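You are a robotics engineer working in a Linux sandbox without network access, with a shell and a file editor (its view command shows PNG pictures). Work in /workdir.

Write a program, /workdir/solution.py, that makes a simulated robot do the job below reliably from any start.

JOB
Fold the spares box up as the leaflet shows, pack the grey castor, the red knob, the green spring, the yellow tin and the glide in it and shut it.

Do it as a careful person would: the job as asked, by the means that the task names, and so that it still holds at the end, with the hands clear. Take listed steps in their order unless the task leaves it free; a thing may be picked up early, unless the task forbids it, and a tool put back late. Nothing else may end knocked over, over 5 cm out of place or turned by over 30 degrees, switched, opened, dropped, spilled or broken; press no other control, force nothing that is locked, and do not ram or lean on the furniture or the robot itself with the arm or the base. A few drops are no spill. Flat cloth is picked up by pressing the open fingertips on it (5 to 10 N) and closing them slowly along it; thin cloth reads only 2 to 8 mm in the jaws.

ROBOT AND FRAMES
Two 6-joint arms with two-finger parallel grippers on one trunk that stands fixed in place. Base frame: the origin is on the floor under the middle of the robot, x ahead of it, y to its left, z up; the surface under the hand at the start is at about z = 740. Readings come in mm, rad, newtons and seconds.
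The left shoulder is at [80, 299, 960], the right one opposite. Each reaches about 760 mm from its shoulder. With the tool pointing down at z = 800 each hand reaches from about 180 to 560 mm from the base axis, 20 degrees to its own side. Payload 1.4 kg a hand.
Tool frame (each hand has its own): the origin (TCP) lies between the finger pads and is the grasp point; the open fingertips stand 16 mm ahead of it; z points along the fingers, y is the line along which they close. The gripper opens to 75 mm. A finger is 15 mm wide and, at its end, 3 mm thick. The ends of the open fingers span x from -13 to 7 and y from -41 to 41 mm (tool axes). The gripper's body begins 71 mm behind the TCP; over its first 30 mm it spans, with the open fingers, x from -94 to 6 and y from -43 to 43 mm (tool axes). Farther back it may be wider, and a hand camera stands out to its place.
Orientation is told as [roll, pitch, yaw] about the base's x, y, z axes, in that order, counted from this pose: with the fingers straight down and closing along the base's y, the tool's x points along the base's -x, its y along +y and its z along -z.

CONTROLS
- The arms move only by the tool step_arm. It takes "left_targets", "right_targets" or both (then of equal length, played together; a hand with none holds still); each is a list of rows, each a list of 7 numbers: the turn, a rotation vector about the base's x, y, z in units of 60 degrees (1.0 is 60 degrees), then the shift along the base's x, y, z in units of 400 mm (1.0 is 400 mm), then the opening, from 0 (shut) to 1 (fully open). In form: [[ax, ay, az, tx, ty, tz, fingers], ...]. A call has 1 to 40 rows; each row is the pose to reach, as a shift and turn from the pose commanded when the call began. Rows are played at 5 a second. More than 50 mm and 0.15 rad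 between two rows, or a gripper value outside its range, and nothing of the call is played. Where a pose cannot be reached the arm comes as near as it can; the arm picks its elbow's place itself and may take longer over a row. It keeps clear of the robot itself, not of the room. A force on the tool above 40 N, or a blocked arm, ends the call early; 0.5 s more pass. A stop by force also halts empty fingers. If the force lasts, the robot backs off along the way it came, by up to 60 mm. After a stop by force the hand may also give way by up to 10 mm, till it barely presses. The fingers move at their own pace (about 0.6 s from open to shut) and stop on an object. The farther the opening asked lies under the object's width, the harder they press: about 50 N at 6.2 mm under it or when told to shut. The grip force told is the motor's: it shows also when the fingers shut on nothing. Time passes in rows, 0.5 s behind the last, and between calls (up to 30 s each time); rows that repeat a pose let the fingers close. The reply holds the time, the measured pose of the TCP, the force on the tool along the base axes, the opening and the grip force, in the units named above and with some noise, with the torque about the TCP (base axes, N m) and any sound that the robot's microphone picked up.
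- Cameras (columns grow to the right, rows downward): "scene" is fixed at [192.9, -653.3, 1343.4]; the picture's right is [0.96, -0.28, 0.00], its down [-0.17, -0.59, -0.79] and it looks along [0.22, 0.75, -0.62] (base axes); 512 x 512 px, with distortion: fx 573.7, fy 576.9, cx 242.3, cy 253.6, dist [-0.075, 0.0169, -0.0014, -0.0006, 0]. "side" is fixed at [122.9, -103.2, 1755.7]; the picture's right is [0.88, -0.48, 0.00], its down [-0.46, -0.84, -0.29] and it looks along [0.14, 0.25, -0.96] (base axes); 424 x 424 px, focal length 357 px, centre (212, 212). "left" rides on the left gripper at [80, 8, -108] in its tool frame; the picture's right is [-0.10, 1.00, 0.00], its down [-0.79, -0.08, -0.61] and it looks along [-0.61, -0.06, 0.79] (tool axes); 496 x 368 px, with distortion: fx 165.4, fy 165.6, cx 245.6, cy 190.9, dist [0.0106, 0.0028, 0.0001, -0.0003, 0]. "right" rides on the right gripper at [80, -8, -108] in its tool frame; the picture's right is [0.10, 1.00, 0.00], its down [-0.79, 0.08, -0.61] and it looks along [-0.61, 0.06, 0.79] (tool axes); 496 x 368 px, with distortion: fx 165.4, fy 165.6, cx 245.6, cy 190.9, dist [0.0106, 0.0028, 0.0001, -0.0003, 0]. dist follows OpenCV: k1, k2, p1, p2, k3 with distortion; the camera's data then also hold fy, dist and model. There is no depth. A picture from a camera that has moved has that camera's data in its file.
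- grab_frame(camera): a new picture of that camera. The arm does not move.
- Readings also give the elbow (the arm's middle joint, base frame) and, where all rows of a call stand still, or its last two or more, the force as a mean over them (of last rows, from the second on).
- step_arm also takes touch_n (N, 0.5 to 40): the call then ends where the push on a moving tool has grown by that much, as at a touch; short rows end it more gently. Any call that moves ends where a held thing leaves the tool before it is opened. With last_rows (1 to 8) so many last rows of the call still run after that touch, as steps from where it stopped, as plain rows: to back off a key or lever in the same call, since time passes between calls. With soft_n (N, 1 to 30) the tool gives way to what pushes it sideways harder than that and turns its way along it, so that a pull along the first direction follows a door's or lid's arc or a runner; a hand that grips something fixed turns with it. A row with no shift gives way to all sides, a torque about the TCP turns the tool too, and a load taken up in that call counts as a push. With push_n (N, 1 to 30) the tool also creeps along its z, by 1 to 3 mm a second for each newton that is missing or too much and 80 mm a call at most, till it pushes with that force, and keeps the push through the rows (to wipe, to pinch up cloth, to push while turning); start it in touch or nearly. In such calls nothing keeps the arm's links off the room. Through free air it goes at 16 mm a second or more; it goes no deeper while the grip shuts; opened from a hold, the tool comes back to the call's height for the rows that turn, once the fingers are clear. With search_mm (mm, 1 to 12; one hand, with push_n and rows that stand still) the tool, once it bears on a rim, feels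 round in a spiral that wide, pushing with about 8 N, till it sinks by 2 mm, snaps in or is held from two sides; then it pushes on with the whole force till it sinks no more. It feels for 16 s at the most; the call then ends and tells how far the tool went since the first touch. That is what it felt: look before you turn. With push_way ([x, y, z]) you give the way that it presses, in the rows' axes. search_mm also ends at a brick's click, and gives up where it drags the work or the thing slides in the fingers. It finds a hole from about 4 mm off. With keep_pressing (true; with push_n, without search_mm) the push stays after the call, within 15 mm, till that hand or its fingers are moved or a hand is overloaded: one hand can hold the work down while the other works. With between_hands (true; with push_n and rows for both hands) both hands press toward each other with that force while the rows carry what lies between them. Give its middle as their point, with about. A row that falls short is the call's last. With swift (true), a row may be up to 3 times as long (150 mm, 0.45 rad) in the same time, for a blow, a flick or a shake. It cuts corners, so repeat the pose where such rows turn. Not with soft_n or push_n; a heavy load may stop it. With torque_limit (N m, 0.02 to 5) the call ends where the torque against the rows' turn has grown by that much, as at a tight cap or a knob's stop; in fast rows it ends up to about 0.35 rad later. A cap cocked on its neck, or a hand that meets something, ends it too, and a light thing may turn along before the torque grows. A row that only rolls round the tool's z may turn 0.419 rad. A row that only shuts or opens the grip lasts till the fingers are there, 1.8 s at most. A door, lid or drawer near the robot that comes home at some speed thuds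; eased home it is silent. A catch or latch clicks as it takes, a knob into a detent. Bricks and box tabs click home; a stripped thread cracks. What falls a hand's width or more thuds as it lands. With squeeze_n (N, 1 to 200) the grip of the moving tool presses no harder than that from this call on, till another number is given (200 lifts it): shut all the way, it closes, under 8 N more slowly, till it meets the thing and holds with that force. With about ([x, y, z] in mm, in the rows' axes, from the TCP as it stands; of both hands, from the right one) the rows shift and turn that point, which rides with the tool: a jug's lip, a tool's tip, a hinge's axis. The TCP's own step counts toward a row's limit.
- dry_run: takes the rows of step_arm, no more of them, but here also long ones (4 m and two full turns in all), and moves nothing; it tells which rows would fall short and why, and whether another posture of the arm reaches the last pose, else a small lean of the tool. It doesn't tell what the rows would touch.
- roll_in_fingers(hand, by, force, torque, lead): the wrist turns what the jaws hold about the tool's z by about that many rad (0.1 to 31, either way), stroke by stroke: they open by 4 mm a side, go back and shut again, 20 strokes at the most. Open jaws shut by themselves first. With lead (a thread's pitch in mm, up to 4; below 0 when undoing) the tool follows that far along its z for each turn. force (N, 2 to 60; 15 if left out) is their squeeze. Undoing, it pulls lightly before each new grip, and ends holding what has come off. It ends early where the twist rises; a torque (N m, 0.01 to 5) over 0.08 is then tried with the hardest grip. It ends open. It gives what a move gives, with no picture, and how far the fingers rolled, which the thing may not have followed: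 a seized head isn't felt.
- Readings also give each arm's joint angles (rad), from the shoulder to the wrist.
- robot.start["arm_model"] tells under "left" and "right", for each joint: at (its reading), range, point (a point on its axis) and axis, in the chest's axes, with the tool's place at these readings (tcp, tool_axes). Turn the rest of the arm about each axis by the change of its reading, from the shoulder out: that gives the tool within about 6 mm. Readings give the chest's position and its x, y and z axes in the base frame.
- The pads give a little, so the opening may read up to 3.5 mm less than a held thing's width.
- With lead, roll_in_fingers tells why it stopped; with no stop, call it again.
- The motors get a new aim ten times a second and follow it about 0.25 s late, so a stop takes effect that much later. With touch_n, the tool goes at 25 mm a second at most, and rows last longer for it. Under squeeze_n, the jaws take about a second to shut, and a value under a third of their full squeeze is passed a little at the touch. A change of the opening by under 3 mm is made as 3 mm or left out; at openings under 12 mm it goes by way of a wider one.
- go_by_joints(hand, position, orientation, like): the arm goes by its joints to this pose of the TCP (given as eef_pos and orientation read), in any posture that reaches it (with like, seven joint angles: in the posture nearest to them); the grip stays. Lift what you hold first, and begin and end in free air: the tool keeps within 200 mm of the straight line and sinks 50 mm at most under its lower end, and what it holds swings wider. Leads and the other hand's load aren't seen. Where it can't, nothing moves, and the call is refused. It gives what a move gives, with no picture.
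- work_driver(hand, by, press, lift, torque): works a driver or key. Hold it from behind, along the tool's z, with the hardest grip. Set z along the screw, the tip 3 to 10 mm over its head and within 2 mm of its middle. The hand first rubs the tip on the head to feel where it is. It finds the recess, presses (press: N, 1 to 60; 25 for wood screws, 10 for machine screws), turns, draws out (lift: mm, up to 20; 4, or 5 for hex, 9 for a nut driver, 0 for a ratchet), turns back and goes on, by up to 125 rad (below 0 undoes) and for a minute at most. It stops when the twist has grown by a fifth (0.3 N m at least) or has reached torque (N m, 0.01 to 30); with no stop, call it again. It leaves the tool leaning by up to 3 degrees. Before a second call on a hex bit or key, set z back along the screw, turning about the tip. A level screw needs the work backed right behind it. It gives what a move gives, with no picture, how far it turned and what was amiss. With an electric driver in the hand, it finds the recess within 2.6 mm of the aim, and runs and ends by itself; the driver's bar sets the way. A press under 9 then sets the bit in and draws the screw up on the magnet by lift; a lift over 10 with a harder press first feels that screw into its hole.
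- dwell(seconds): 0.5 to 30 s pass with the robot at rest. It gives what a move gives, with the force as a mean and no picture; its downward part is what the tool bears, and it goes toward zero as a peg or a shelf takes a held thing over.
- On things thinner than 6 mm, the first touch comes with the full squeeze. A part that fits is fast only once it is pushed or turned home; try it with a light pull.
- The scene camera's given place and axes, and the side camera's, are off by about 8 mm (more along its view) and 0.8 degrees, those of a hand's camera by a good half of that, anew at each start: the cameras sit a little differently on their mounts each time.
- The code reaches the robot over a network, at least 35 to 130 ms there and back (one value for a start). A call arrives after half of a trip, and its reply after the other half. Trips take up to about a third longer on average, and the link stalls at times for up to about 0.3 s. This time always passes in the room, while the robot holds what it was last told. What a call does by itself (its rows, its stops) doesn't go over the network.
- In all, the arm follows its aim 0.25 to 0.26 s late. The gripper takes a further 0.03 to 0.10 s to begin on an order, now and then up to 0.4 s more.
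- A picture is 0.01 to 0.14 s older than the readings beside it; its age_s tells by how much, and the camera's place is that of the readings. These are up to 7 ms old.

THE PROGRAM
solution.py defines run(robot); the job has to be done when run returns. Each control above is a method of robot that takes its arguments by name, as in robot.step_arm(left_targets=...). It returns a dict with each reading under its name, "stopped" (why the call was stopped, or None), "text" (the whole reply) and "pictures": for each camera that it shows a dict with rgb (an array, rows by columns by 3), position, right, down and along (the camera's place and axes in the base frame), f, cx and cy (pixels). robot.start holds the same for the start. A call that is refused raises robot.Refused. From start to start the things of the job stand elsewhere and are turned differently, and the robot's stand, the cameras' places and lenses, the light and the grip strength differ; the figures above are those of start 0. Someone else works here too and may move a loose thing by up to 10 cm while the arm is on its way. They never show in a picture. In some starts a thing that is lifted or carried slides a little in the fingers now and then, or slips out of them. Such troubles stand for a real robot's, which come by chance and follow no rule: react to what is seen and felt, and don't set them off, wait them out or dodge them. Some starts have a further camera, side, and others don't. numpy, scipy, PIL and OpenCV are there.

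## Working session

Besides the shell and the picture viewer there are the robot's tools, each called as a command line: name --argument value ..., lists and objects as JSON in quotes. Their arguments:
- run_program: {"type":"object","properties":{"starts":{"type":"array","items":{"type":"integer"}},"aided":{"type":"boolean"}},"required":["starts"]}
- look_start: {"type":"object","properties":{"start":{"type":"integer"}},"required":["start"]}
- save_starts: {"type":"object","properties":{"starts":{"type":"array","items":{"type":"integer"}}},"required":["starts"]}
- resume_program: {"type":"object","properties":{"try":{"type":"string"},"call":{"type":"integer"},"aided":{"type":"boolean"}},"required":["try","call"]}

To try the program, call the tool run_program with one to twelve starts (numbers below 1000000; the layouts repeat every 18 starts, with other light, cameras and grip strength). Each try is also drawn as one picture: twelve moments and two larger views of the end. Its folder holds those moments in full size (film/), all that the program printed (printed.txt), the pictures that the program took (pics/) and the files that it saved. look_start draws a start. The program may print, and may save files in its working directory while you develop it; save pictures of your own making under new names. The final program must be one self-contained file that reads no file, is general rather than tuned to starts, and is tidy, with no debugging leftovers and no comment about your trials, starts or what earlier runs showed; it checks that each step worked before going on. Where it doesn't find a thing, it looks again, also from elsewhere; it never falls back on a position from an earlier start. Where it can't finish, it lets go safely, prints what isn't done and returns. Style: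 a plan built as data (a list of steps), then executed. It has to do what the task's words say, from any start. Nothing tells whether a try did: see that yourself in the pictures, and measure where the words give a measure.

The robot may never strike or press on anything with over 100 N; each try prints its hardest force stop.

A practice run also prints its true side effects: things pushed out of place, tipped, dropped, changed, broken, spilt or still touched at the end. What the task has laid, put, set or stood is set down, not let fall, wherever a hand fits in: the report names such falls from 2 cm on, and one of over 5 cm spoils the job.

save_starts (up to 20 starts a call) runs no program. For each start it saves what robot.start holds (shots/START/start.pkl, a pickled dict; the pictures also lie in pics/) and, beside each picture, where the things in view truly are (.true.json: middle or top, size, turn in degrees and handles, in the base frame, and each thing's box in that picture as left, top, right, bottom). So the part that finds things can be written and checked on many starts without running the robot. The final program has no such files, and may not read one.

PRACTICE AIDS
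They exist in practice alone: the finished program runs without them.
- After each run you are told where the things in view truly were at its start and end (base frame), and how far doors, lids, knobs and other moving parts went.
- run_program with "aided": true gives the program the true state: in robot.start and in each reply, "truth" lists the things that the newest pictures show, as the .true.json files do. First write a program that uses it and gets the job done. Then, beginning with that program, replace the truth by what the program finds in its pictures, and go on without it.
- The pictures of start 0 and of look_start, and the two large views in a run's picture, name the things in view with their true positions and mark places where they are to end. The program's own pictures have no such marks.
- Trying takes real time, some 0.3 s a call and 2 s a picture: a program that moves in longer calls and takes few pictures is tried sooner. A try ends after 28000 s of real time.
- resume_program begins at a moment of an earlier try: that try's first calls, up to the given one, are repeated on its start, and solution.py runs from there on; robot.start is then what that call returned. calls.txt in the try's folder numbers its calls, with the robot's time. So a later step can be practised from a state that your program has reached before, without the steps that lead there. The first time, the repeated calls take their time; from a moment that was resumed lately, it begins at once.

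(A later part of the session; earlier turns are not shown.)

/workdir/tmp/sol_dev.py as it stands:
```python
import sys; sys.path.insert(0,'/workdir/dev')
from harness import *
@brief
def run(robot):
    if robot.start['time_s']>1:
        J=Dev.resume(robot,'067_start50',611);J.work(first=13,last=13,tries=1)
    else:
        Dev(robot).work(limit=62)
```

```bash
cd /workdir/tmp; export OMP_NUM_THREADS=1 OPENBLAS_NUM_THREADS=1; cat offall.py | head -70; (timeout 400 python3 offall.py 5 > oa0.txt 2>&1 &  timeout 400 python3 offall.py 12 > oa1.txt 2>&1; wait); grep -E "TROUBLE|CRASH|FAILED|aside|plan_carry|=====|shift" oa0.txt | cut -c1-170; echo; grep -E "TROUBLE|CRASH|FAILED|aside|shift" oa1.txt | cut -c1-170
```

```text
import sys; sys.path.insert(0,'/workdir/dev')
from harness import *
W=pickle.load(open('/workdir/tmp/worlds.pkl','rb'))
class O(Dev):
    rows=0;echo='only'
    def play(s,**k):
        s.rows+=max(len(a.rows) for a in s.arms)+2.5;s.now=s.rows/5
        for a in s.arms:
            a.rows=[];a.aim=a.last_row;a.width=max(a.opening,2)+10*(a.opening==48);a.told=chain(a.side,a.q-a.calibration[:6]-a.yielding(a.q,a.push,a.at)[0])[2]
        s.clicks+=2
    def look(s,arm): s.rows+=5
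    def picture(s,arm): return None
    def fit(s,l): return True
    def note(s,*a): pass
    def save(s): pass
    def place_leaflet(s): pass
    def sight(s,*a): return 0
    def check_load(s,*a): pass
    def inspect(s,g=()):
        n=len(s.view_box([name for guesses in g for name in guesses[0]]))
        if n<2: s.log('VIEWS',n)
    def sink(s,arm,holder,*m): s.follow(arm,m,holder);s.play()
    def roll_front(s): s.tiny=1;super().roll_front();s.tiny=0
    def crack_w(s): pass
    def recover(s): s.let_go()
    def drive(s,arm,holder,path,angles,lead=0): s.follow(arm,path[::12]+path[-1:],holder);s.play();return angles[-1]
    def crack(s,n): super().crack(n);s.belief.expect_folds({'top':8,'inner':5} if n=='inner' else {n:14},1)
    def fold_over(s,n,a):
        super().fold_over(n,a)
        if n.endswith('side'): s.belief.expect_folds({n:90,n[:-4]+'front ear':-22,n[:-4]+'back ear':-22},1)
        if n.endswith('wing'): s.belief.expect_folds({n:96},1)
    def shut_lid(s): super().shut_lid();s.belief.expect_folds({'back':88,'lid':93,'flap':85},1)
    def survey(s):
        w=s.world;s.spares=make_spares();s.belief.x[:3]=w['box'];s.obstacles=[moved(LEAFLET,w['leaflet'])]
        for n in s.spares: s.spares[n].pose=w['spares'][n]
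        o=apply(s.belief.box(),edge_points(panel_frames({})));s.first_edge,s.middle=o[:,0].min(),o[:,1].mean()
        s.log('views',len(s.views(s.FIRST_VIEWS)),len(s.views(s.CLOSE_VIEWS)),len(s.views(s.MORE_VIEWS)))
if __name__=='__main__':
    for i in sys.argv[1].split(','):
        J=O(Fake());J.world=W[int(i)];t=time.time();print('#####',i);J.work(last=int(sys.argv[2]) if len(sys.argv)>2 else 99);print('cpu',round(time.time()-t))
0 ===== 0 find the blank and the spares t=0 real=0
0 ===== 1 fold the side walls up t=59 real=1
0 aside red knob
0 plan_carry red knob right [240.   5.] 40 0.1s
0 aside green spring
0 plan_carry green spring right [180.   5.] 46 0.2s
0 shift [323 -19 -24] [405 -55   7]
0 ===== 2 lift the edge of the front t=268 real=21
0 ===== 3 turn the four ears in t=294 real=23
0 ===== 4 raise the front and roll the inner wall in till its tabs click t=501 real=57
0 ===== 5 fold the wings up t=557 real=59
0 shift [405 -55   7] [405 -15   0]
0 ===== 6 fold the flap up t=748 real=73
0 ===== 7 raise the back wall t=813 real=78
0 ===== 8 pack the grey castor t=897 real=85
0 aside grey castor
0 plan_carry grey castor right [  0. -10.] 47 0.4s
0 plan_carry grey castor right [0. 5.] 34 0.4s
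0 ===== 9 pack the red knob t=937 real=87
0 plan_carry red knob right [100.   5.] 31 0.1s
0 ===== 10 pack the green spring t=958 real=87
0 plan_carry green spring right [20. 20.] 7 0.1s
0 ===== 11 pack the yellow tin t=988 real=88
0 aside yellow tin
0 plan_carry yellow tin left [  0. -10.] 46 0.1s
0 plan_carry yellow tin left [280.   5.] 27 0.1s
0 ===== 12 pack the glide t=1037 real=91
0 plan_carry glide left [300.   5.] 72 0.1s
0 ===== 13 shut the lid t=1061 real=95
0 CRASH 'NoneType' object has no attribute 'pose' ['close_up:140', 'shut_lid:32', 'shut_lid:172', 'flap_is_in:139', 'likeliest:271']
0 FAILED

0 aside glide
0 shift [ 434 -121  -15] [405 -55  -7]
0 shift [405 -55  -7] [405 -55   0]
0 CRASH 'NoneType' object has no attribute 'pose' ['close_up:140', 'shut_lid:32', 'shut_lid:172', 'flap_is_in:139', 'likeliest:271']
0 FAILED
```

```bash
cd /workdir; cp tmp/sol_dev.py solution.py; rm -rf /tmp/src_bak8; cp -r src /tmp/src_bak8; grep -n "settle\|past_shelf\|clear_away" src/*.py dev/harness.py | cut -c1-140; pgrep -fa offall
```

```text
src/b_arm.py:102:    def settle(self):
src/d_plan.py:113:        arm.settle()
src/e_move.py:25:def past_shelf(arm, pose, spare_pose):
src/e_move.py:220:            if all(self.clear_away(name, way) for name in blocking) and len(way) > 1:
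src/e_move.py:224:    def clear_away(self, name, way):
src/e_move.py:276:            out = past_shelf(arm, move(55, wide).pose, spare.pose)
src/e_move.py:294:            cost = costs[np.int32(goal)] + past_shelf(arm, move(70).pose, goals[np.int32(goal)]) / 20
dev/harness.py:33:        if arm.aim is not aim: s.log('  settle',arm.name,I((arm.aim-aim)[:3,3]),'%.3f'%gap(aim,arm.aim)[1])
```

run_program --starts '[93,95,99,102,105,106,107,91,100,104,96,92]' --aided true

```text
start 93: the program ran to its end; ended at 1611 s after 806 calls; force stops 0; side effects: none; picture: runs/074_start93/film.png
truly, at the start (base frame, mm): spares box middle [379.0, -30.0, 741.0], turned -9.0 degrees; grey castor middle [250.0, -300.0, 760.0], turned -85.0 degrees; spares box inside top [379.0, -29.0, 743.0], turned -9.0 degrees; red knob middle [244.0, -422.0, 756.0], turned 60.0 degrees; green spring middle [480.0, -285.0, 753.0], turned -114.0 degrees; yellow tin middle [268.0, 298.0, 751.0], turned 123.0 degrees; glide middle [410.0, 393.0, 760.0], turned 107.0 degrees; spares box left back ear middle [273.0, 90.0, 741.0], turned to 0.0 degrees (shut 90.0, open 0.0); spares box back wall middle [395.0, 72.0, 741.0], turned to -0.0 degrees (shut 90.0, open 0.0); spares box left lid wing middle [300.0, 189.0, 741.0], turned to 0.0 degrees (shut 90.0, open 0.0); spares box left side middle [257.0, -11.0, 741.0], turned to 0.0 degrees (shut 90.0, open 0.0); spares box lid middle [410.0, 168.0, 741.0], turned to 0.0 degrees (shut 90.0, open 0.0); spares box left front ear middle [241.0, -113.0, 741.0], turned to -0.0 degrees (shut 90.0, open 0.0); spares box wall top middle [358.0, -162.0, 741.0], turned to -0.0 degrees (shut 90.0, open 0.0); spares box front wall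 middle [362.0, -132.0, 741.0], turned to -0.0 degrees (shut 90.0, open 0.0); spares box inner wall middle [353.0, -191.0, 741.0], turned to -0.0 degrees (shut 90.0, open 0.0)
truly, at the end (base frame, mm): spares box inside top [398.0, -34.0, 743.0], turned 0.0 degrees; spares box wall top middle [398.0, -110.0, 795.0], turned to 90.1 degrees (shut 90.0, open 0.0); spares box front wall middle [398.0, -113.0, 768.0], turned to 89.5 degrees (shut 90.0, open 0.0); spares box inner wall middle [398.0, -106.0, 768.0], turned to 89.1 degrees (shut 90.0, open 0.0); spares box lid flap middle [398.0, -101.0, 766.0], turned to 84.9 degrees (shut 90.0, open 0.0); spares box left side middle [302.0, -35.0, 768.0], turned to 90.2 degrees (shut 90.0, open 0.0); spares box left lid wing middle [307.0, -31.0, 771.0], turned to 91.5 degrees (shut 90.0, open 0.0); spares box back wall middle [399.0, 42.0, 768.0], turned to 87.8 degrees (shut 90.0, open 0.0); spares box lid middle [398.0, -29.0, 791.0], turned to 94.9 degrees (shut 90.0, open 0.0)
truly, parts that move: spares box left back ear turns from 90 (shut) to 0 (open) degrees: 0 at the start, -76.9 to 162.4 on the way, 89.5 at the end; spares box back wall turns from 90 (shut) to 0 (open) degrees: -0 at the start, -0.2 to 90.5 on the way, 87.8 at the end; spares box left lid wing turns from 90 (shut) to 0 (open) degrees: 0 at the start, 0 to 172 on the way, 91.5 at the end; spares box left side turns from 90 (shut) to 0 (open) degrees: 0 at the start, 0 to 160.7 on the way, 90.2 at the end; spares box lid turns from 90 (shut) to 0 (open) degrees: 0 at the start, -0.7 to 94.9 on the way, 94.9 at the end; spares box left front ear turns from 90 (shut) to 0 (open) degrees: -0 at the start, -75 to 162.2 on the way, 89.6 at the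 end; spares box wall top turns from 90 (shut) to 0 (open) degrees: -0 at the start, -0 to 97.6 on the way, 90.1 at the end; spares box front wall turns from 90 (shut) to 0 (open) degrees: -0 at the start, -0.1 to 90.5 on the way, 89.5 at the end
time up at 13

start 95: the program ran to its end; ended at 1546 s after 808 calls; force stops 3, the hardest at 40 N; side effects: none; picture: runs/074_start95/film.png
truly, at the start (base frame, mm): spares box middle [323.0, -19.0, 741.0], turned -24.0 degrees; grey castor middle [250.0, -300.0, 760.0], turned -85.0 degrees; spares box inside top [324.0, -18.0, 743.0], turned -24.0 degrees; red knob middle [461.0, -288.0, 756.0], turned 29.0 degrees; green spring middle [491.0, -110.0, 753.0], turned 142.0 degrees; yellow tin middle [203.0, 360.0, 751.0], turned -122.0 degrees; glide middle [280.0, 314.0, 760.0], turned 41.0 degrees; spares box back wall middle [366.0, 75.0, 741.0], turned to -0.0 degrees (shut 90.0, open 0.0); spares box right front ear middle [393.0, -163.0, 741.0], turned to -0.0 degrees (shut 90.0, open 0.0); spares box left back ear middle [253.0, 125.0, 741.0], turned to 0.0 degrees (shut 90.0, open 0.0); spares box wall top middle [268.0, -141.0, 741.0], turned to -0.0 degrees (shut 90.0, open 0.0); spares box inner wall middle [256.0, -167.0, 741.0], turned to -0.0 degrees (shut 90.0, open 0.0); spares box front wall middle [281.0, -113.0, 741.0], turned to -0.0 degrees (shut 90.0, open 0.0); spares box lid middle [406.0, 164.0, 741.0], turned to 0.0 degrees (shut 90.0, open 0.0); spares box left side middle [211.0, 31.0, 741.0], turned to 0.0 degrees (shut 90.0, open 0.0); spares box left lid wing middle [305.0, 213.0, 741.0], turned to 0.0 degrees (shut 90.0, open 0.0)
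truly, at the end (base frame, mm): spares box inside top [401.0, -77.0, 743.0], turned -2.0 degrees; spares box wall top middle [399.0, -152.0, 795.0], turned to 89.3 degrees (shut 90.0, open 0.0); spares box front wall middle [399.0, -155.0, 768.0], turned to 89.5 degrees (shut 90.0, open 0.0); spares box inner wall middle [399.0, -148.0, 769.0], turned to 89.9 degrees (shut 90.0, open 0.0); spares box left side middle [304.0, -76.0, 768.0], turned to 89.8 degrees (shut 90.0, open 0.0); spares box left lid wing middle [309.0, -71.0, 771.0], turned to 89.3 degrees (shut 90.0, open 0.0); spares box lid middle [401.0, -71.0, 791.0], turned to 94.9 degrees (shut 90.0, open 0.0); spares box right side middle [497.0, -81.0, 768.0], turned to 89.7 degrees (shut 90.0, open 0.0); spares box right lid wing middle [493.0, -76.0, 771.0], turned to 90.1 degrees (shut 90.0, open 0.0); spares box left back ear middle [335.0, -3.0, 768.0], turned to 89.5 degrees (shut 90.0, open 0.0)
truly, parts that move: spares box back wall turns from 90 (shut) to 0 (open) degrees: -0 at the start, -0.5 to 90.5 on the way, 87.8 at the end; spares box right front ear turns from 90 (shut) to 0 (open) degrees: -0 at the start, -76 to 157.9 on the way, 89.6 at the end; spares box left back ear turns from 90 (shut) to 0 (open) degrees: 0 at the start, -72 to 162.7 on the way, 89.5 at the end; spares box wall top turns from 90 (shut) to 0 (open) degrees: -0 at the start, -0 to 98 on the way, 89.3 at the end; spares box inner wall turns from 90 (shut) to 0 (open) degrees: -0 at the start, -0 to 110.4 on the way, 89.9 at the end; spares box front wall turns from 90 (shut) to 0 (open) degrees: -0 at the start, -0 to 90.6 on the way, 89.5 at the end; spares box lid turns from 90 (shut) to 0 (open) degrees: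 0 at the start, -1 to 94.9 on the way, 94.9 at the end; spares box left side turns from 90 (shut) to 0 (open) degrees: 0 at the start, 0 to 159.9 on the way, 89.8 at the end

start 99: the program ran to its end; ended at 1737 s after 857 calls; force stops 0; side effects: none; picture: runs/074_start99/film.png
truly, at the start (base frame, mm): spares box middle [378.0, -168.0, 741.0], turned 4.0 degrees; grey castor middle [300.0, -400.0, 760.0], turned -85.0 degrees; spares box inside top [378.0, -166.0, 743.0], turned 4.0 degrees; red knob middle [467.0, -464.0, 756.0], turned 51.0 degrees; green spring middle [485.0, -385.0, 753.0], turned 165.0 degrees; yellow tin middle [252.0, 238.0, 751.0], turned -111.0 degrees; glide middle [535.0, 230.0, 760.0], turned 148.0 degrees; spares box left lid wing middle [252.0, 28.0, 741.0], turned to 0.0 degrees (shut 90.0, open 0.0); spares box lid middle [364.0, 33.0, 741.0], turned to 0.0 degrees (shut 90.0, open 0.0); spares box left back ear middle [248.0, -74.0, 741.0], turned to 0.0 degrees (shut 90.0, open 0.0); spares box back wall middle [371.0, -65.0, 741.0], turned to -0.0 degrees (shut 90.0, open 0.0); spares box lid flap middle [357.0, 126.0, 741.0], turned to 0.0 degrees (shut 90.0, open 0.0); grey castor wheels middle [277.0, -402.0, 760.0], turned to -0.0 degrees (shut 0.0, open 360.0); spares box left side middle [255.0, -176.0, 741.0], turned to 0.0 degrees (shut 90.0, open 0.0); spares box right lid wing middle [475.0, 44.0, 741.0], turned to 0.0 degrees (shut 90.0, open 0.0); spares box right back ear middle [493.0, -57.0, 741.0], turned to 0.0 degrees (shut 90.0, open 0.0)
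truly, at the end (base frame, mm): spares box middle [400.0, -28.0, 741.0], turned 6.0 degrees; spares box inside top [400.0, -26.0, 743.0], turned 6.0 degrees; spares box wall top middle [408.0, -101.0, 795.0], turned to 90.0 degrees (shut 90.0, open 0.0); spares box front wall middle [409.0, -104.0, 768.0], turned to 89.5 degrees (shut 90.0, open 0.0); spares box inner wall middle [408.0, -97.0, 768.0], turned to 89.2 degrees (shut 90.0, open 0.0); spares box left side middle [304.0, -39.0, 768.0], turned to 89.7 degrees (shut 90.0, open 0.0); spares box left lid wing middle [308.0, -33.0, 771.0], turned to 90.2 degrees (shut 90.0, open 0.0); spares box left back ear middle [326.0, 38.0, 768.0], turned to 89.5 degrees (shut 90.0, open 0.0); spares box back wall middle [392.0, 49.0, 768.0], turned to 87.8 degrees (shut 90.0, open 0.0); spares box lid middle [400.0, -21.0, 791.0], turned to 94.9 degrees (shut 90.0, open 0.0)
truly, parts that move: spares box left lid wing turns from 90 (shut) to 0 (open) degrees: 0 at the start, 0 to 172 on the way, 90.2 at the end; spares box lid turns from 90 (shut) to 0 (open) degrees: 0 at the start, -0.5 to 94.9 on the way, 94.9 at the end; spares box left back ear turns from 90 (shut) to 0 (open) degrees: 0 at the start, -75.8 to 162.3 on the way, 89.5 at the end; spares box back wall turns from 90 (shut) to 0 (open) degrees: -0 at the start, -1.1 to 90.5 on the way, 87.8 at the end; spares box lid flap turns from 90 (shut) to 0 (open) degrees: 0 at the start, 0 to 124.8 on the way, 84.9 at the end; grey castor wheels turns from 0 (shut) to 360 (open) degrees: -0 at the start, -0 to 1.8 on the way, 1.1 at the end; spares box left side turns from 90 (shut) to 0 (open) degrees: 0 at the start, 0 to 160.5 on the way, 89.7 at the end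; spares box right lid wing turns from 90 (shut) to 0 (open) degrees: 0 at the start, 0 to 172 on the way, 88.8 at the end
time up at 13

start 102: the program ran to its end; ended at 1485 s after 766 calls; force stops 0; side effects: none; picture: runs/074_start102/film.png
truly, at the start (base frame, mm): spares box middle [434.0, -121.0, 741.0], turned -15.0 degrees; grey castor middle [300.0, -350.0, 760.0], turned -85.0 degrees; spares box inside top [434.0, -119.0, 743.0], turned -15.0 degrees; red knob middle [593.0, -403.0, 756.0], turned 113.0 degrees; green spring middle [312.0, -456.0, 753.0], turned -137.0 degrees; yellow tin middle [345.0, 323.0, 751.0], turned -83.0 degrees; glide middle [546.0, 264.0, 760.0], turned -96.0 degrees; spares box left back ear middle [341.0, 10.0, 741.0], turned to 0.0 degrees (shut 90.0, open 0.0); spares box left lid wing middle [378.0, 105.0, 741.0], turned to 0.0 degrees (shut 90.0, open 0.0); spares box left front ear middle [288.0, -189.0, 741.0], turned to -0.0 degrees (shut 90.0, open 0.0); spares box left side middle [315.0, -89.0, 741.0], turned to 0.0 degrees (shut 90.0, open 0.0); spares box wall top middle [399.0, -250.0, 741.0], turned to -0.0 degrees (shut 90.0, open 0.0); spares box front wall middle [407.0, -221.0, 741.0], turned to -0.0 degrees (shut 90.0, open 0.0); spares box inner wall middle [392.0, -278.0, 741.0], turned to -0.0 degrees (shut 90.0, open 0.0); grey castor wheels middle [277.0, -352.0, 760.0], turned to -0.0 degrees (shut 0.0, open 360.0); spares box back wall middle [460.0, -21.0, 741.0], turned to -0.0 degrees (shut 90.0, open 0.0)
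truly, at the end (base frame, mm): spares box middle [399.0, -31.0, 741.0], turned 7.0 degrees; spares box inside top [399.0, -30.0, 743.0], turned 7.0 degrees; spares box wall top middle [409.0, -104.0, 795.0], turned to 90.1 degrees (shut 90.0, open 0.0); spares box front wall middle [409.0, -107.0, 768.0], turned to 89.5 degrees (shut 90.0, open 0.0); spares box inner wall middle [408.0, -100.0, 768.0], turned to 89.1 degrees (shut 90.0, open 0.0); spares box lid flap middle [408.0, -96.0, 766.0], turned to 84.9 degrees (shut 90.0, open 0.0); spares box left side middle [303.0, -44.0, 768.0], turned to 89.7 degrees (shut 90.0, open 0.0); spares box left lid wing middle [308.0, -38.0, 771.0], turned to 90.7 degrees (shut 90.0, open 0.0); spares box back wall middle [389.0, 46.0, 768.0], turned to 87.8 degrees (shut 90.0, open 0.0); spares box left back ear middle [323.0, 33.0, 768.0], turned to 89.5 degrees (shut 90.0, open 0.0); spares box lid middle [398.0, -24.0, 791.0], turned to 94.8 degrees (shut 90.0, open 0.0)
truly, parts that move: spares box left back ear turns from 90 (shut) to 0 (open) degrees: 0 at the start, -55.5 to 162.7 on the way, 89.5 at the end; spares box left lid wing turns from 90 (shut) to 0 (open) degrees: 0 at the start, 0 to 172 on the way, 90.7 at the end; spares box left front ear turns from 90 (shut) to 0 (open) degrees: -0 at the start, -55.6 to 160.8 on the way, 89.6 at the end; spares box left side turns from 90 (shut) to 0 (open) degrees: 0 at the start, 0 to 155.2 on the way, 89.7 at the end; spares box wall top turns from 90 (shut) to 0 (open) degrees: -0 at the start, -0 to 97.8 on the way, 90.1 at the end; spares box front wall turns from 90 (shut) to 0 (open) degrees: -0 at the start, -0.1 to 90.7 on the way, 89.5 at the end; spares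 box inner wall turns from 90 (shut) to 0 (open) degrees: -0 at the start, -1.1 to 109.8 on the way, 89.1 at the end; grey castor wheels turns from 0 (shut) to 360 (open) degrees: -0 at the start, -11.7 to -0 on the way, -10.5 at the end

start 105: the program ran to its end; ended at 1524 s after 788 calls; force stops 0; side effects: none; picture: runs/074_start105/film.png
truly, at the start (base frame, mm): spares box middle [410.0, 18.0, 741.0], turned -3.0 degrees; grey castor middle [350.0, -250.0, 760.0], turned -85.0 degrees; spares box inside top [410.0, 20.0, 743.0], turned -3.0 degrees; red knob middle [559.0, -187.0, 756.0], turned -100.0 degrees; green spring middle [476.0, -321.0, 753.0], turned 34.0 degrees; yellow tin middle [597.0, 285.0, 751.0], turned 161.0 degrees; glide middle [469.0, 457.0, 760.0], turned -27.0 degrees; spares box left back ear middle [293.0, 127.0, 741.0], turned to 0.0 degrees (shut 90.0, open 0.0); spares box back wall middle [416.0, 121.0, 741.0], turned to -0.0 degrees (shut 90.0, open 0.0); spares box left lid wing middle [309.0, 229.0, 741.0], turned to 0.0 degrees (shut 90.0, open 0.0); spares box left side middle [287.0, 25.0, 741.0], turned to 0.0 degrees (shut 90.0, open 0.0); spares box lid middle [421.0, 219.0, 741.0], turned to 0.0 degrees (shut 90.0, open 0.0); spares box left front ear middle [281.0, -77.0, 741.0], turned to -0.0 degrees (shut 90.0, open 0.0); spares box lid flap middle [426.0, 312.0, 741.0], turned to 0.0 degrees (shut 90.0, open 0.0); spares box right back ear middle [538.0, 113.0, 741.0], turned to 0.0 degrees (shut 90.0, open 0.0); grey castor wheels middle [327.0, -252.0, 760.0], turned to -0.0 degrees (shut 0.0, open 360.0)
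truly, at the end (base frame, mm): spares box inside top [393.0, -27.0, 743.0], turned -7.0 degrees; spares box wall top middle [384.0, -102.0, 795.0], turned to 90.1 degrees (shut 90.0, open 0.0); spares box front wall middle [384.0, -105.0, 768.0], turned to 89.5 degrees (shut 90.0, open 0.0); spares box inner wall middle [384.0, -98.0, 768.0], turned to 89.2 degrees (shut 90.0, open 0.0); spares box lid flap middle [385.0, -93.0, 766.0], turned to 84.9 degrees (shut 90.0, open 0.0); spares box back wall middle [403.0, 48.0, 768.0], turned to 87.8 degrees (shut 90.0, open 0.0); spares box lid middle [394.0, -22.0, 791.0], turned to 94.9 degrees (shut 90.0, open 0.0); spares box left side middle [298.0, -17.0, 768.0], turned to 90.2 degrees (shut 90.0, open 0.0); spares box left lid wing middle [303.0, -13.0, 771.0], turned to 90.2 degrees (shut 90.0, open 0.0); spares box right side middle [489.0, -41.0, 768.0], turned to 89.7 degrees (shut 90.0, open 0.0); spares box right lid wing middle [485.0, -36.0, 771.0], turned to 89.3 degrees (shut 90.0, open 0.0)
truly, parts that move: spares box left back ear turns from 90 (shut) to 0 (open) degrees: 0 at the start, -75.5 to 162 on the way, 89.5 at the end; spares box back wall turns from 90 (shut) to 0 (open) degrees: -0 at the start, -0.2 to 90.5 on the way, 87.8 at the end; spares box left lid wing turns from 90 (shut) to 0 (open) degrees: 0 at the start, 0 to 170.8 on the way, 90.2 at the end; spares box left side turns from 90 (shut) to 0 (open) degrees: 0 at the start, 0 to 160.4 on the way, 90.2 at the end; spares box lid turns from 90 (shut) to 0 (open) degrees: 0 at the start, -0.6 to 94.9 on the way, 94.9 at the end; spares box left front ear turns from 90 (shut) to 0 (open) degrees: -0 at the start, -75.5 to 162.2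 on the way, 89.6 at the end; spares box lid flap turns from 90 (shut) to 0 (open) degrees: 0 at the start, 0 to 124.7 on the way, 84.9 at the end; spares box right back ear turns from 90 (shut) to 0 (open) degrees: 0 at the start, -28.9 to 154.3 on the way, 89.5 at the end

start 106: the program ran to its end; ended at 1447 s after 737 calls; force stops 0; side effects: none; picture: runs/074_start106/film.png
truly, at the start (base frame, mm): spares box middle [466.0, -51.0, 741.0], turned -11.0 degrees; grey castor middle [400.0, -300.0, 760.0], turned -85.0 degrees; spares box inside top [466.0, -49.0, 743.0], turned -11.0 degrees; red knob middle [651.0, -110.0, 756.0], turned -63.0 degrees; green spring middle [583.0, -326.0, 753.0], turned -16.0 degrees; yellow tin middle [384.0, 265.0, 751.0], turned -85.0 degrees; glide middle [417.0, 354.0, 760.0], turned 125.0 degrees; spares box left back ear middle [365.0, 74.0, 741.0], turned to 0.0 degrees (shut 90.0, open 0.0); spares box left side middle [345.0, -27.0, 741.0], turned to 0.0 degrees (shut 90.0, open 0.0); spares box left lid wing middle [396.0, 171.0, 741.0], turned to 0.0 degrees (shut 90.0, open 0.0); spares box back wall middle [486.0, 50.0, 741.0], turned to -0.0 degrees (shut 90.0, open 0.0); spares box lid middle [505.0, 146.0, 741.0], turned to 0.0 degrees (shut 90.0, open 0.0); spares box left front ear middle [325.0, -128.0, 741.0], turned to -0.0 degrees (shut 90.0, open 0.0); grey castor wheels middle [377.0, -302.0, 760.0], turned to -0.0 degrees (shut 0.0, open 360.0); spares box lid flap middle [523.0, 238.0, 741.0], turned to 0.0 degrees (shut 90.0, open 0.0); spares box front wall middle [445.0, -152.0, 741.0], turned to -0.0 degrees (shut 90.0, open 0.0)
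truly, at the end (base frame, mm): spares box middle [402.0, -29.0, 741.0], turned 7.0 degrees; spares box inside top [402.0, -27.0, 743.0], turned 7.0 degrees; spares box wall top middle [411.0, -102.0, 795.0], turned to 89.7 degrees (shut 90.0, open 0.0); spares box front wall middle [411.0, -105.0, 768.0], turned to 89.5 degrees (shut 90.0, open 0.0); spares box inner wall middle [410.0, -98.0, 768.0], turned to 89.6 degrees (shut 90.0, open 0.0); spares box left side middle [306.0, -41.0, 768.0], turned to 89.9 degrees (shut 90.0, open 0.0); spares box left back ear middle [326.0, 36.0, 768.0], turned to 89.5 degrees (shut 90.0, open 0.0); spares box back wall middle [392.0, 48.0, 768.0], turned to 87.8 degrees (shut 90.0, open 0.0); spares box left lid wing middle [310.0, -35.0, 771.0], turned to 91.2 degrees (shut 90.0, open 0.0); spares box lid middle [401.0, -22.0, 791.0], turned to 94.8 degrees (shut 90.0, open 0.0)
truly, parts that move: spares box left back ear turns from 90 (shut) to 0 (open) degrees: 0 at the start, -73.8 to 162 on the way, 89.5 at the end; spares box left side turns from 90 (shut) to 0 (open) degrees: 0 at the start, 0 to 160 on the way, 89.9 at the end; spares box left lid wing turns from 90 (shut) to 0 (open) degrees: 0 at the start, 0 to 172 on the way, 91.2 at the end; spares box back wall turns from 90 (shut) to 0 (open) degrees: -0 at the start, -4.8 to 90.5 on the way, 87.8 at the end; spares box lid turns from 90 (shut) to 0 (open) degrees: 0 at the start, -1.2 to 94.9 on the way, 94.8 at the end; spares box left front ear turns from 90 (shut) to 0 (open) degrees: -0 at the start, -73.8 to 162.9 on the way, 89.6 at the end; grey castor wheels turns from 0 (shut) to 360 (open) degrees: -0 at the start, -0.5 to 0.1 on the way, 0 at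 the end; spares box lid flap turns from 90 (shut) to 0 (open) degrees: 0 at the start, 0 to 125.9 on the way, 84.9 at the end

start 107: the program ran to its end; ended at 1476 s after 763 calls; force stops 1, the hardest at 40 N; side effects: none; picture: runs/074_start107/film.png
truly, at the start (base frame, mm): spares box middle [384.0, -124.0, 741.0], turned 17.0 degrees; grey castor middle [300.0, -350.0, 760.0], turned -85.0 degrees; spares box inside top [383.0, -123.0, 743.0], turned 17.0 degrees; red knob middle [384.0, -390.0, 756.0], turned 180.0 degrees; green spring middle [577.0, -247.0, 753.0], turned -83.0 degrees; yellow tin middle [255.0, 276.0, 751.0], turned 34.0 degrees; glide middle [413.0, 353.0, 760.0], turned -17.0 degrees; spares box left side middle [266.0, -161.0, 741.0], turned to 0.0 degrees (shut 90.0, open 0.0); spares box left lid wing middle [216.0, 38.0, 741.0], turned to 0.0 degrees (shut 90.0, open 0.0); spares box lid middle [325.0, 68.0, 741.0], turned to 0.0 degrees (shut 90.0, open 0.0); spares box left front ear middle [296.0, -259.0, 741.0], turned to -0.0 degrees (shut 90.0, open 0.0); spares box back wall middle [353.0, -26.0, 741.0], turned to -0.0 degrees (shut 90.0, open 0.0); spares box left back ear middle [236.0, -62.0, 741.0], turned to 0.0 degrees (shut 90.0, open 0.0); spares box lid flap middle [297.0, 157.0, 741.0], turned to 0.0 degrees (shut 90.0, open 0.0); spares box front wall middle [414.0, -223.0, 741.0], turned to -0.0 degrees (shut 90.0, open 0.0); grey castor wheels middle [277.0, -352.0, 760.0], turned to -0.0 degrees (shut 0.0, open 360.0)
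truly, at the end (base frame, mm): spares box inside top [400.0, -26.0, 743.0], turned 8.0 degrees; spares box wall top middle [410.0, -100.0, 795.0], turned to 90.2 degrees (shut 90.0, open 0.0); spares box front wall middle [411.0, -103.0, 768.0], turned to 89.5 degrees (shut 90.0, open 0.0); spares box inner wall middle [410.0, -96.0, 768.0], turned to 89.1 degrees (shut 90.0, open 0.0); spares box left side middle [304.0, -41.0, 768.0], turned to 89.7 degrees (shut 90.0, open 0.0); spares box back wall middle [389.0, 50.0, 768.0], turned to 87.8 degrees (shut 90.0, open 0.0); spares box left back ear middle [323.0, 36.0, 768.0], turned to 89.5 degrees (shut 90.0, open 0.0); spares box left lid wing middle [308.0, -35.0, 771.0], turned to 89.8 degrees (shut 90.0, open 0.0); spares box lid middle [399.0, -20.0, 791.0], turned to 94.9 degrees (shut 90.0, open 0.0)
truly, parts that move: spares box left side turns from 90 (shut) to 0 (open) degrees: 0 at the start, 0 to 152.7 on the way, 89.7 at the end; spares box left lid wing turns from 90 (shut) to 0 (open) degrees: 0 at the start, 0 to 172 on the way, 89.8 at the end; spares box lid turns from 90 (shut) to 0 (open) degrees: 0 at the start, -1 to 94.9 on the way, 94.9 at the end; spares box left front ear turns from 90 (shut) to 0 (open) degrees: -0 at the start, -42.7 to 162.3 on the way, 89.6 at the end; spares box back wall turns from 90 (shut) to 0 (open) degrees: -0 at the start, -0.3 to 90.5 on the way, 87.8 at the end; spares box left back ear turns from 90 (shut) to 0 (open) degrees: 0 at the start, -51.4 to 162.3 on the way, 89.5 at the end; spares box lid flap turns from 90 (shut) to 0 (open) degrees: 0 at the start, 0 to 125.7 on the way, 84.9 at the end; spares box front wall turns from 90 (shut) to 0 (open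) degrees: -0 at the start, -0.1 to 90.5 on the way, 89.5 at the end

start 91: the program ran to its end; ended at 1527 s after 797 calls; force stops 0; side effects: none; picture: runs/074_start91/film.png
truly, at the start (base frame, mm): spares box middle [343.0, -37.0, 741.0], turned 25.0 degrees; grey castor middle [250.0, -300.0, 760.0], turned -85.0 degrees; spares box inside top [343.0, -35.0, 743.0], turned 25.0 degrees; red knob middle [333.0, -369.0, 756.0], turned -13.0 degrees; green spring middle [431.0, -293.0, 753.0], turned -141.0 degrees; yellow tin middle [501.0, 383.0, 751.0], turned 53.0 degrees; glide middle [441.0, 288.0, 760.0], turned -144.0 degrees; spares box left front ear middle [274.0, -181.0, 741.0], turned to -0.0 degrees (shut 90.0, open 0.0); spares box back wall middle [300.0, 57.0, 741.0], turned to -0.0 degrees (shut 90.0, open 0.0); spares box lid middle [260.0, 146.0, 741.0], turned to 0.0 degrees (shut 90.0, open 0.0); spares box left side middle [231.0, -88.0, 741.0], turned to 0.0 degrees (shut 90.0, open 0.0); spares box front wall middle [386.0, -130.0, 741.0], turned to -0.0 degrees (shut 90.0, open 0.0); spares box left back ear middle [189.0, 5.0, 741.0], turned to 0.0 degrees (shut 90.0, open 0.0); spares box left lid wing middle [156.0, 103.0, 741.0], turned to 0.0 degrees (shut 90.0, open 0.0); spares box wall top middle [399.0, -158.0, 741.0], turned to -0.0 degrees (shut 90.0, open 0.0); spares box inner wall middle [411.0, -184.0, 741.0], turned to -0.0 degrees (shut 90.0, open 0.0)
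truly, at the end (base frame, mm): spares box middle [395.0, -73.0, 741.0], turned 0.0 degrees; spares box inside top [395.0, -71.0, 743.0], turned 0.0 degrees; spares box wall top middle [395.0, -147.0, 795.0], turned to 89.4 degrees (shut 90.0, open 0.0); spares box front wall middle [395.0, -150.0, 768.0], turned to 89.5 degrees (shut 90.0, open 0.0); spares box inner wall middle [395.0, -143.0, 768.0], turned to 89.8 degrees (shut 90.0, open 0.0); spares box left side middle [299.0, -73.0, 768.0], turned to 89.7 degrees (shut 90.0, open 0.0); spares box left lid wing middle [304.0, -68.0, 771.0], turned to 92.5 degrees (shut 90.0, open 0.0); spares box lid middle [395.0, -66.0, 791.0], turned to 94.9 degrees (shut 90.0, open 0.0); spares box right side middle [492.0, -73.0, 768.0], turned to 89.7 degrees (shut 90.0, open 0.0); spares box right lid wing middle [488.0, -68.0, 771.0], turned to 89.0 degrees (shut 90.0, open 0.0); spares box left back ear middle [328.0, 0.0, 768.0], turned to 89.5 degrees (shut 90.0, open 0.0); spares box back wall middle [396.0, 5.0, 768.0], turned to 87.8 degrees (shut 90.0, open 0.0)
truly, parts that move: spares box left front ear turns from 90 (shut) to 0 (open) degrees: -0 at the start, -42.3 to 162.6 on the way, 89.6 at the end; spares box back wall turns from 90 (shut) to 0 (open) degrees: -0 at the start, -0.1 to 90.5 on the way, 87.8 at the end; spares box lid turns from 90 (shut) to 0 (open) degrees: 0 at the start, -1 to 94.9 on the way, 94.9 at the end; spares box left side turns from 90 (shut) to 0 (open) degrees: 0 at the start, 0 to 152.2 on the way, 89.7 at the end; spares box front wall turns from 90 (shut) to 0 (open) degrees: -0 at the start, -0.1 to 90.5 on the way, 89.5 at the end; spares box left back ear turns from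 90 (shut) to 0 (open) degrees: 0 at the start, -49.5 to 153.5 on the way, 89.5 at the end; spares box left lid wing turns from 90 (shut) to 0 (open) degrees: 0 at the start, 0 to 172 on the way, 92.5 at the end; spares box wall top turns from 90 (shut) to 0 (open) degrees: -0 at the start, -0 to 97.9 on the way, 89.4 at the end
time up at 13

start 100: the program ran to its end; ended at 1488 s after 763 calls; force stops 0; side effects: none; picture: runs/074_start100/film.png
truly, at the start (base frame, mm): spares box middle [323.0, -126.0, 741.0], turned -28.0 degrees; grey castor middle [250.0, -400.0, 760.0], turned -85.0 degrees; spares box inside top [324.0, -125.0, 743.0], turned -28.0 degrees; red knob middle [483.0, -357.0, 756.0], turned 10.0 degrees; green spring middle [420.0, -428.0, 753.0], turned -57.0 degrees; yellow tin middle [321.0, 231.0, 751.0], turned -59.0 degrees; glide middle [473.0, 258.0, 760.0], turned -170.0 degrees; spares box right front ear middle [385.0, -274.0, 741.0], turned to -0.0 degrees (shut 90.0, open 0.0); spares box wall top middle [262.0, -244.0, 741.0], turned to -0.0 degrees (shut 90.0, open 0.0); spares box inner wall middle [248.0, -270.0, 741.0], turned to -0.0 degrees (shut 90.0, open 0.0); spares box front wall middle [275.0, -218.0, 741.0], turned to -0.0 degrees (shut 90.0, open 0.0); spares box right side middle [432.0, -183.0, 741.0], turned to 0.0 degrees (shut 90.0, open 0.0); grey castor wheels middle [227.0, -402.0, 760.0], turned to -0.0 degrees (shut 0.0, open 360.0); spares box right back ear middle [480.0, -93.0, 741.0], turned to 0.0 degrees (shut 90.0, open 0.0); spares box left front ear middle [167.0, -160.0, 741.0], turned to -0.0 degrees (shut 90.0, open 0.0); spares box back wall middle [371.0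, -35.0, 741.0], turned to -0.0 degrees (shut 90.0, open 0.0)
truly, at the end (base frame, mm): spares box middle [394.0, -33.0, 741.0], turned 0.0 degrees; spares box inside top [394.0, -32.0, 743.0], turned 0.0 degrees; spares box wall top middle [395.0, -107.0, 795.0], turned to 89.8 degrees (shut 90.0, open 0.0); spares box front wall middle [395.0, -110.0, 768.0], turned to 89.5 degrees (shut 90.0, open 0.0); spares box inner wall middle [395.0, -103.0, 768.0], turned to 89.4 degrees (shut 90.0, open 0.0); spares box lid flap middle [395.0, -98.0, 766.0], turned to 84.9 degrees (shut 90.0, open 0.0); spares box left side middle [298.0, -34.0, 768.0], turned to 89.9 degrees (shut 90.0, open 0.0); spares box back wall middle [394.0, 44.0, 768.0], turned to 87.8 degrees (shut 90.0, open 0.0); spares box left lid wing middle [302.0, -29.0, 771.0], turned to 89.9 degrees (shut 90.0, open 0.0); spares box lid middle [394.0, -26.0, 791.0], turned to 94.9 degrees (shut 90.0, open 0.0)
truly, parts that move: spares box right front ear turns from 90 (shut) to 0 (open) degrees: -0 at the start, -67 to 158.3 on the way, 89.6 at the end; spares box wall top turns from 90 (shut) to 0 (open) degrees: -0 at the start, -0 to 97.9 on the way, 89.8 at the end; spares box inner wall turns from 90 (shut) to 0 (open) degrees: -0 at the start, -0 to 109.7 on the way, 89.4 at the end; spares box front wall turns from 90 (shut) to 0 (open) degrees: -0 at the start, -0.1 to 90.5 on the way, 89.5 at the end; spares box right side turns from 90 (shut) to 0 (open) degrees: 0 at the start, 0 to 158.6 on the way, 89.7 at the end; grey castor wheels turns from 0 (shut) to 360 (open) degrees: -0 at the start, -1.9 to -0 on the way, -1.9 at the end; spares box right back ear turns from 90 (shut)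 to 0 (open) degrees: 0 at the start, -66.9 to 161.2 on the way, 89.5 at the end; spares box left front ear turns from 90 (shut) to 0 (open) degrees: -0 at the start, -78 to 162.5 on the way, 90 at the end

start 104: the program ran to its end; ended at 1632 s after 821 calls; force stops 0; side effects: none; picture: runs/074_start104/film.png
truly, at the start (base frame, mm): spares box middle [268.0, 21.0, 741.0], turned -162.0 degrees; grey castor middle [250.0, -400.0, 760.0], turned -85.0 degrees; spares box inside top [269.0, 20.0, 743.0], turned -162.0 degrees; red knob middle [434.0, -331.0, 756.0], turned -102.0 degrees; green spring middle [317.0, -380.0, 753.0], turned -16.0 degrees; yellow tin middle [531.0, 150.0, 751.0], turned -129.0 degrees; glide middle [439.0, 222.0, 760.0], turned -160.0 degrees; spares box lid flap middle [360.0, -259.0, 741.0], turned to 0.0 degrees (shut 90.0, open 0.0); spares box lid middle [331.0, -170.0, 741.0], turned to 0.0 degrees (shut 90.0, open 0.0); spares box right lid wing middle [225.0, -208.0, 741.0], turned to 0.0 degrees (shut 90.0, open 0.0); grey castor wheels middle [227.0, -402.0, 760.0], turned to -0.0 degrees (shut 0.0, open 360.0); spares box left lid wing middle [438.0, -138.0, 741.0], turned to 0.0 degrees (shut 90.0, open 0.0); spares box back wall middle [300.0, -77.0, 741.0], turned to -0.0 degrees (shut 90.0, open 0.0); spares box right back ear middle [183.0, -114.0, 741.0], turned to 0.0 degrees (shut 90.0, open 0.0); spares box inner wall middle [218.0, 176.0, 741.0], turned to -0.0 degrees (shut 90.0, open 0.0); spares box left front ear middle [353.0, 157.0, 741.0], turned to -0.0 degrees (shut 90.0, open 0.0)
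truly, at the end (base frame, mm): spares box middle [397.0, 36.0, 741.0], turned -178.0 degrees; spares box inside top [397.0, 34.0, 743.0], turned -178.0 degrees; spares box wall top middle [395.0, 110.0, 795.0], turned to 89.8 degrees (shut 90.0, open 0.0); spares box front wall middle [395.0, 113.0, 768.0], turned to 89.5 degrees (shut 90.0, open 0.0); spares box inner wall middle [396.0, 106.0, 768.0], turned to 89.4 degrees (shut 90.0, open 0.0); spares box lid flap middle [396.0, 101.0, 766.0], turned to 84.9 degrees (shut 90.0, open 0.0); spares box right side middle [301.0, 34.0, 768.0], turned to 90.0 degrees (shut 90.0, open 0.0); spares box right back ear middle [332.0, -39.0, 768.0], turned to 89.5 degrees (shut 90.0, open 0.0); spares box right lid wing middle [305.0, 29.0, 771.0], turned to 89.4 degrees (shut 90.0, open 0.0); spares box lid middle [398.0, 29.0, 791.0], turned to 94.9 degrees (shut 90.0, open 0.0); spares box back wall middle [399.0, -41.0, 768.0], turned to 87.8 degrees (shut 90.0, open 0.0); leaflet middle [627.0, -127.0, 873.0], turned -89.0 degrees
truly, parts that move: spares box lid flap turns from 90 (shut) to 0 (open) degrees: 0 at the start, 0 to 125.8 on the way, 84.9 at the end; spares box lid turns from 90 (shut) to 0 (open) degrees: 0 at the start, -0.9 to 94.9 on the way, 94.9 at the end; spares box right lid wing turns from 90 (shut) to 0 (open) degrees: 0 at the start, 0 to 172 on the way, 89.4 at the end; grey castor wheels turns from 0 (shut) to 360 (open) degrees: -0 at the start, -2.3 to -0 on the way, -2.1 at the end; spares box left lid wing turns from 90 (shut) to 0 (open) degrees: 0 at the start, 0 to 171.6 on the way, 88.4 at the end; spares box back wall turns from 90 (shut) to 0 (open) degrees: -0 at the start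, -0.6 to 90.5 on the way, 87.8 at the end; spares box right back ear turns from 90 (shut) to 0 (open) degrees: 0 at the start, -51.1 to 162.1 on the way, 89.5 at the end; spares box inner wall turns from 90 (shut) to 0 (open) degrees: -0 at the start, -0.5 to 109.8 on the way, 89.4 at the end
time up at 13

start 96: the program ran to its end; ended at 1539 s after 742 calls; force stops 0; side effects: none; picture: runs/074_start96/film.png
truly, at the start (base frame, mm): spares box middle [499.0, -163.0, 741.0], turned -2.0 degrees; grey castor middle [400.0, -400.0, 760.0], turned -85.0 degrees; spares box inside top [499.0, -161.0, 743.0], turned -2.0 degrees; red knob middle [696.0, -206.0, 756.0], turned 164.0 degrees; green spring middle [550.0, -446.0, 753.0], turned -159.0 degrees; yellow tin middle [391.0, 208.0, 751.0], turned -20.0 degrees; glide middle [525.0, 245.0, 760.0], turned -133.0 degrees; grey castor wheels middle [377.0, -402.0, 760.0], turned to -0.0 degrees (shut 0.0, open 360.0); spares box left front ear middle [373.0, -261.0, 741.0], turned to -0.0 degrees (shut 90.0, open 0.0); spares box left lid wing middle [393.0, 45.0, 741.0], turned to 0.0 degrees (shut 90.0, open 0.0); spares box wall top middle [495.0, -296.0, 741.0], turned to -0.0 degrees (shut 90.0, open 0.0); spares box inner wall middle [494.0, -325.0, 741.0], turned to -0.0 degrees (shut 90.0, open 0.0); spares box front wall middle [496.0, -266.0, 741.0], turned to -0.0 degrees (shut 90.0, open 0.0); spares box left back ear middle [379.0, -56.0, 741.0], turned to 0.0 degrees (shut 90.0, open 0.0); spares box left side middle [376.0, -159.0, 741.0], turned to 0.0 degrees (shut 90.0, open 0.0); spares box lid middle [505.0, 39.0, 741.0], turned to 0.0 degrees (shut 90.0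, open 0.0)
truly, at the end (base frame, mm): spares box middle [398.0, -17.0, 741.0], turned 6.0 degrees; spares box inside top [398.0, -16.0, 743.0], turned 6.0 degrees; spares box wall top middle [406.0, -90.0, 795.0], turned to 89.2 degrees (shut 90.0, open 0.0); spares box front wall middle [407.0, -94.0, 768.0], turned to 89.5 degrees (shut 90.0, open 0.0); spares box inner wall middle [406.0, -87.0, 769.0], turned to 90.1 degrees (shut 90.0, open 0.0); spares box lid flap middle [405.0, -82.0, 766.0], turned to 84.9 degrees (shut 90.0, open 0.0); spares box left back ear middle [323.0, 48.0, 768.0], turned to 89.5 degrees (shut 90.0, open 0.0); spares box back wall middle [389.0, 60.0, 768.0], turned to 87.8 degrees (shut 90.0, open 0.0); spares box left side middle [302.0, -28.0, 768.0], turned to 89.7 degrees (shut 90.0, open 0.0); spares box left lid wing middle [306.0, -23.0, 771.0], turned to 90.0 degrees (shut 90.0, open 0.0); spares box lid middle [397.0, -10.0, 791.0], turned to 94.9 degrees (shut 90.0, open 0.0)
truly, parts that move: grey castor wheels turns from 0 (shut) to 360 (open) degrees: -0 at the start, -0 to 0.5 on the way, 0.5 at the end; spares box left front ear turns from 90 (shut) to 0 (open) degrees: -0 at the start, -69.7 to 162.8 on the way, 90 at the end; spares box left lid wing turns from 90 (shut) to 0 (open) degrees: 0 at the start, 0 to 172 on the way, 90 at the end; spares box wall top turns from 90 (shut) to 0 (open) degrees: -0 at the start, -0 to 98.2 on the way, 89.2 at the end; spares box inner wall turns from 90 (shut) to 0 (open) degrees: -0 at the start, -1.3 to 111.4 on the way, 90.1 at the end; spares box front wall turns from 90 (shut) to 0 (open) degrees: -0 at the start, -0.1 to 90.6 on the way, 89.5 at the end; spares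 box left back ear turns from 90 (shut) to 0 (open) degrees: 0 at the start, -69.7 to 162.3 on the way, 89.5 at the end; spares box left side turns from 90 (shut) to 0 (open) degrees: 0 at the start, 0 to 158.6 on the way, 89.7 at the end

start 92: the program ran to its end; ended at 1478 s after 779 calls; force stops 1, the hardest at 40 N; side effects: none; picture: runs/074_start92/film.png
truly, at the start (base frame, mm): spares box middle [325.0, -40.0, 741.0], turned -9.0 degrees; grey castor middle [250.0, -300.0, 760.0], turned -85.0 degrees; spares box inside top [326.0, -38.0, 743.0], turned -9.0 degrees; red knob middle [572.0, -263.0, 756.0], turned 151.0 degrees; green spring middle [371.0, -361.0, 753.0], turned -121.0 degrees; yellow tin middle [385.0, 403.0, 751.0], turned -176.0 degrees; glide middle [449.0, 325.0, 760.0], turned -148.0 degrees; spares box lid middle [356.0, 159.0, 741.0], turned to 0.0 degrees (shut 90.0, open 0.0); spares box back wall middle [341.0, 62.0, 741.0], turned to -0.0 degrees (shut 90.0, open 0.0); spares box left lid wing middle [245.0, 179.0, 741.0], turned to 0.0 degrees (shut 90.0, open 0.0); spares box left back ear middle [219.0, 80.0, 741.0], turned to 0.0 degrees (shut 90.0, open 0.0); spares box inner wall middle [301.0, -200.0, 741.0], turned to -0.0 degrees (shut 90.0, open 0.0); spares box wall top middle [306.0, -171.0, 741.0], turned to -0.0 degrees (shut 90.0, open 0.0); spares box front wall middle [310.0, -142.0, 741.0], turned to -0.0 degrees (shut 90.0, open 0.0); spares box right front ear middle [432.0, -160.0, 741.0], turned to -0.0 degrees (shut 90.0, open 0.0); spares box lid flap middle [370.0, 252.0, 741.0], turned to 0.0 degrees (shut 90.0, open 0.0)
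truly, at the end (base frame, mm): spares box inside top [389.0, -68.0, 743.0], turned 12.0 degrees; spares box wall top middle [405.0, -142.0, 795.0], turned to 89.6 degrees (shut 90.0, open 0.0); spares box front wall middle [405.0, -145.0, 768.0], turned to 89.5 degrees (shut 90.0, open 0.0); spares box inner wall middle [404.0, -138.0, 768.0], turned to 89.6 degrees (shut 90.0, open 0.0); spares box left side middle [295.0, -90.0, 768.0], turned to 89.7 degrees (shut 90.0, open 0.0); spares box left lid wing middle [298.0, -85.0, 771.0], turned to 90.5 degrees (shut 90.0, open 0.0); spares box lid middle [388.0, -63.0, 791.0], turned to 94.8 degrees (shut 90.0, open 0.0); spares box right lid wing middle [479.0, -46.0, 771.0], turned to 88.1 degrees (shut 90.0, open 0.0); spares box right side middle [484.0, -49.0, 768.0], turned to 89.7 degrees (shut 90.0, open 0.0); spares box back wall middle [373.0, 6.0, 768.0], turned to 87.8 degrees (shut 90.0, open 0.0)
truly, parts that move: spares box lid turns from 90 (shut) to 0 (open) degrees: 0 at the start, -0.8 to 94.9 on the way, 94.8 at the end; spares box back wall turns from 90 (shut) to 0 (open) degrees: -0 at the start, -0.6 to 90.5 on the way, 87.8 at the end; spares box left lid wing turns from 90 (shut) to 0 (open) degrees: 0 at the start, 0 to 172 on the way, 90.5 at the end; spares box left back ear turns from 90 (shut) to 0 (open) degrees: 0 at the start, -48.9 to 161.7 on the way, 89.5 at the end; spares box inner wall turns from 90 (shut) to 0 (open) degrees: -0 at the start, -0.3 to 109.5 on the way, 89.6 at the end; spares box wall top turns from 90 (shut) to 0 (open) degrees: -0 at the start, -0 to 97.6 on the way, 89.6 at the end; spares box front wall turns from 90 (shut) to 0 (open) degrees: -0 at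 the start, -0.1 to 90.5 on the way, 89.5 at the end; spares box right front ear turns from 90 (shut) to 0 (open) degrees: -0 at the start, -70.3 to 153.3 on the way, 89.6 at the end
```

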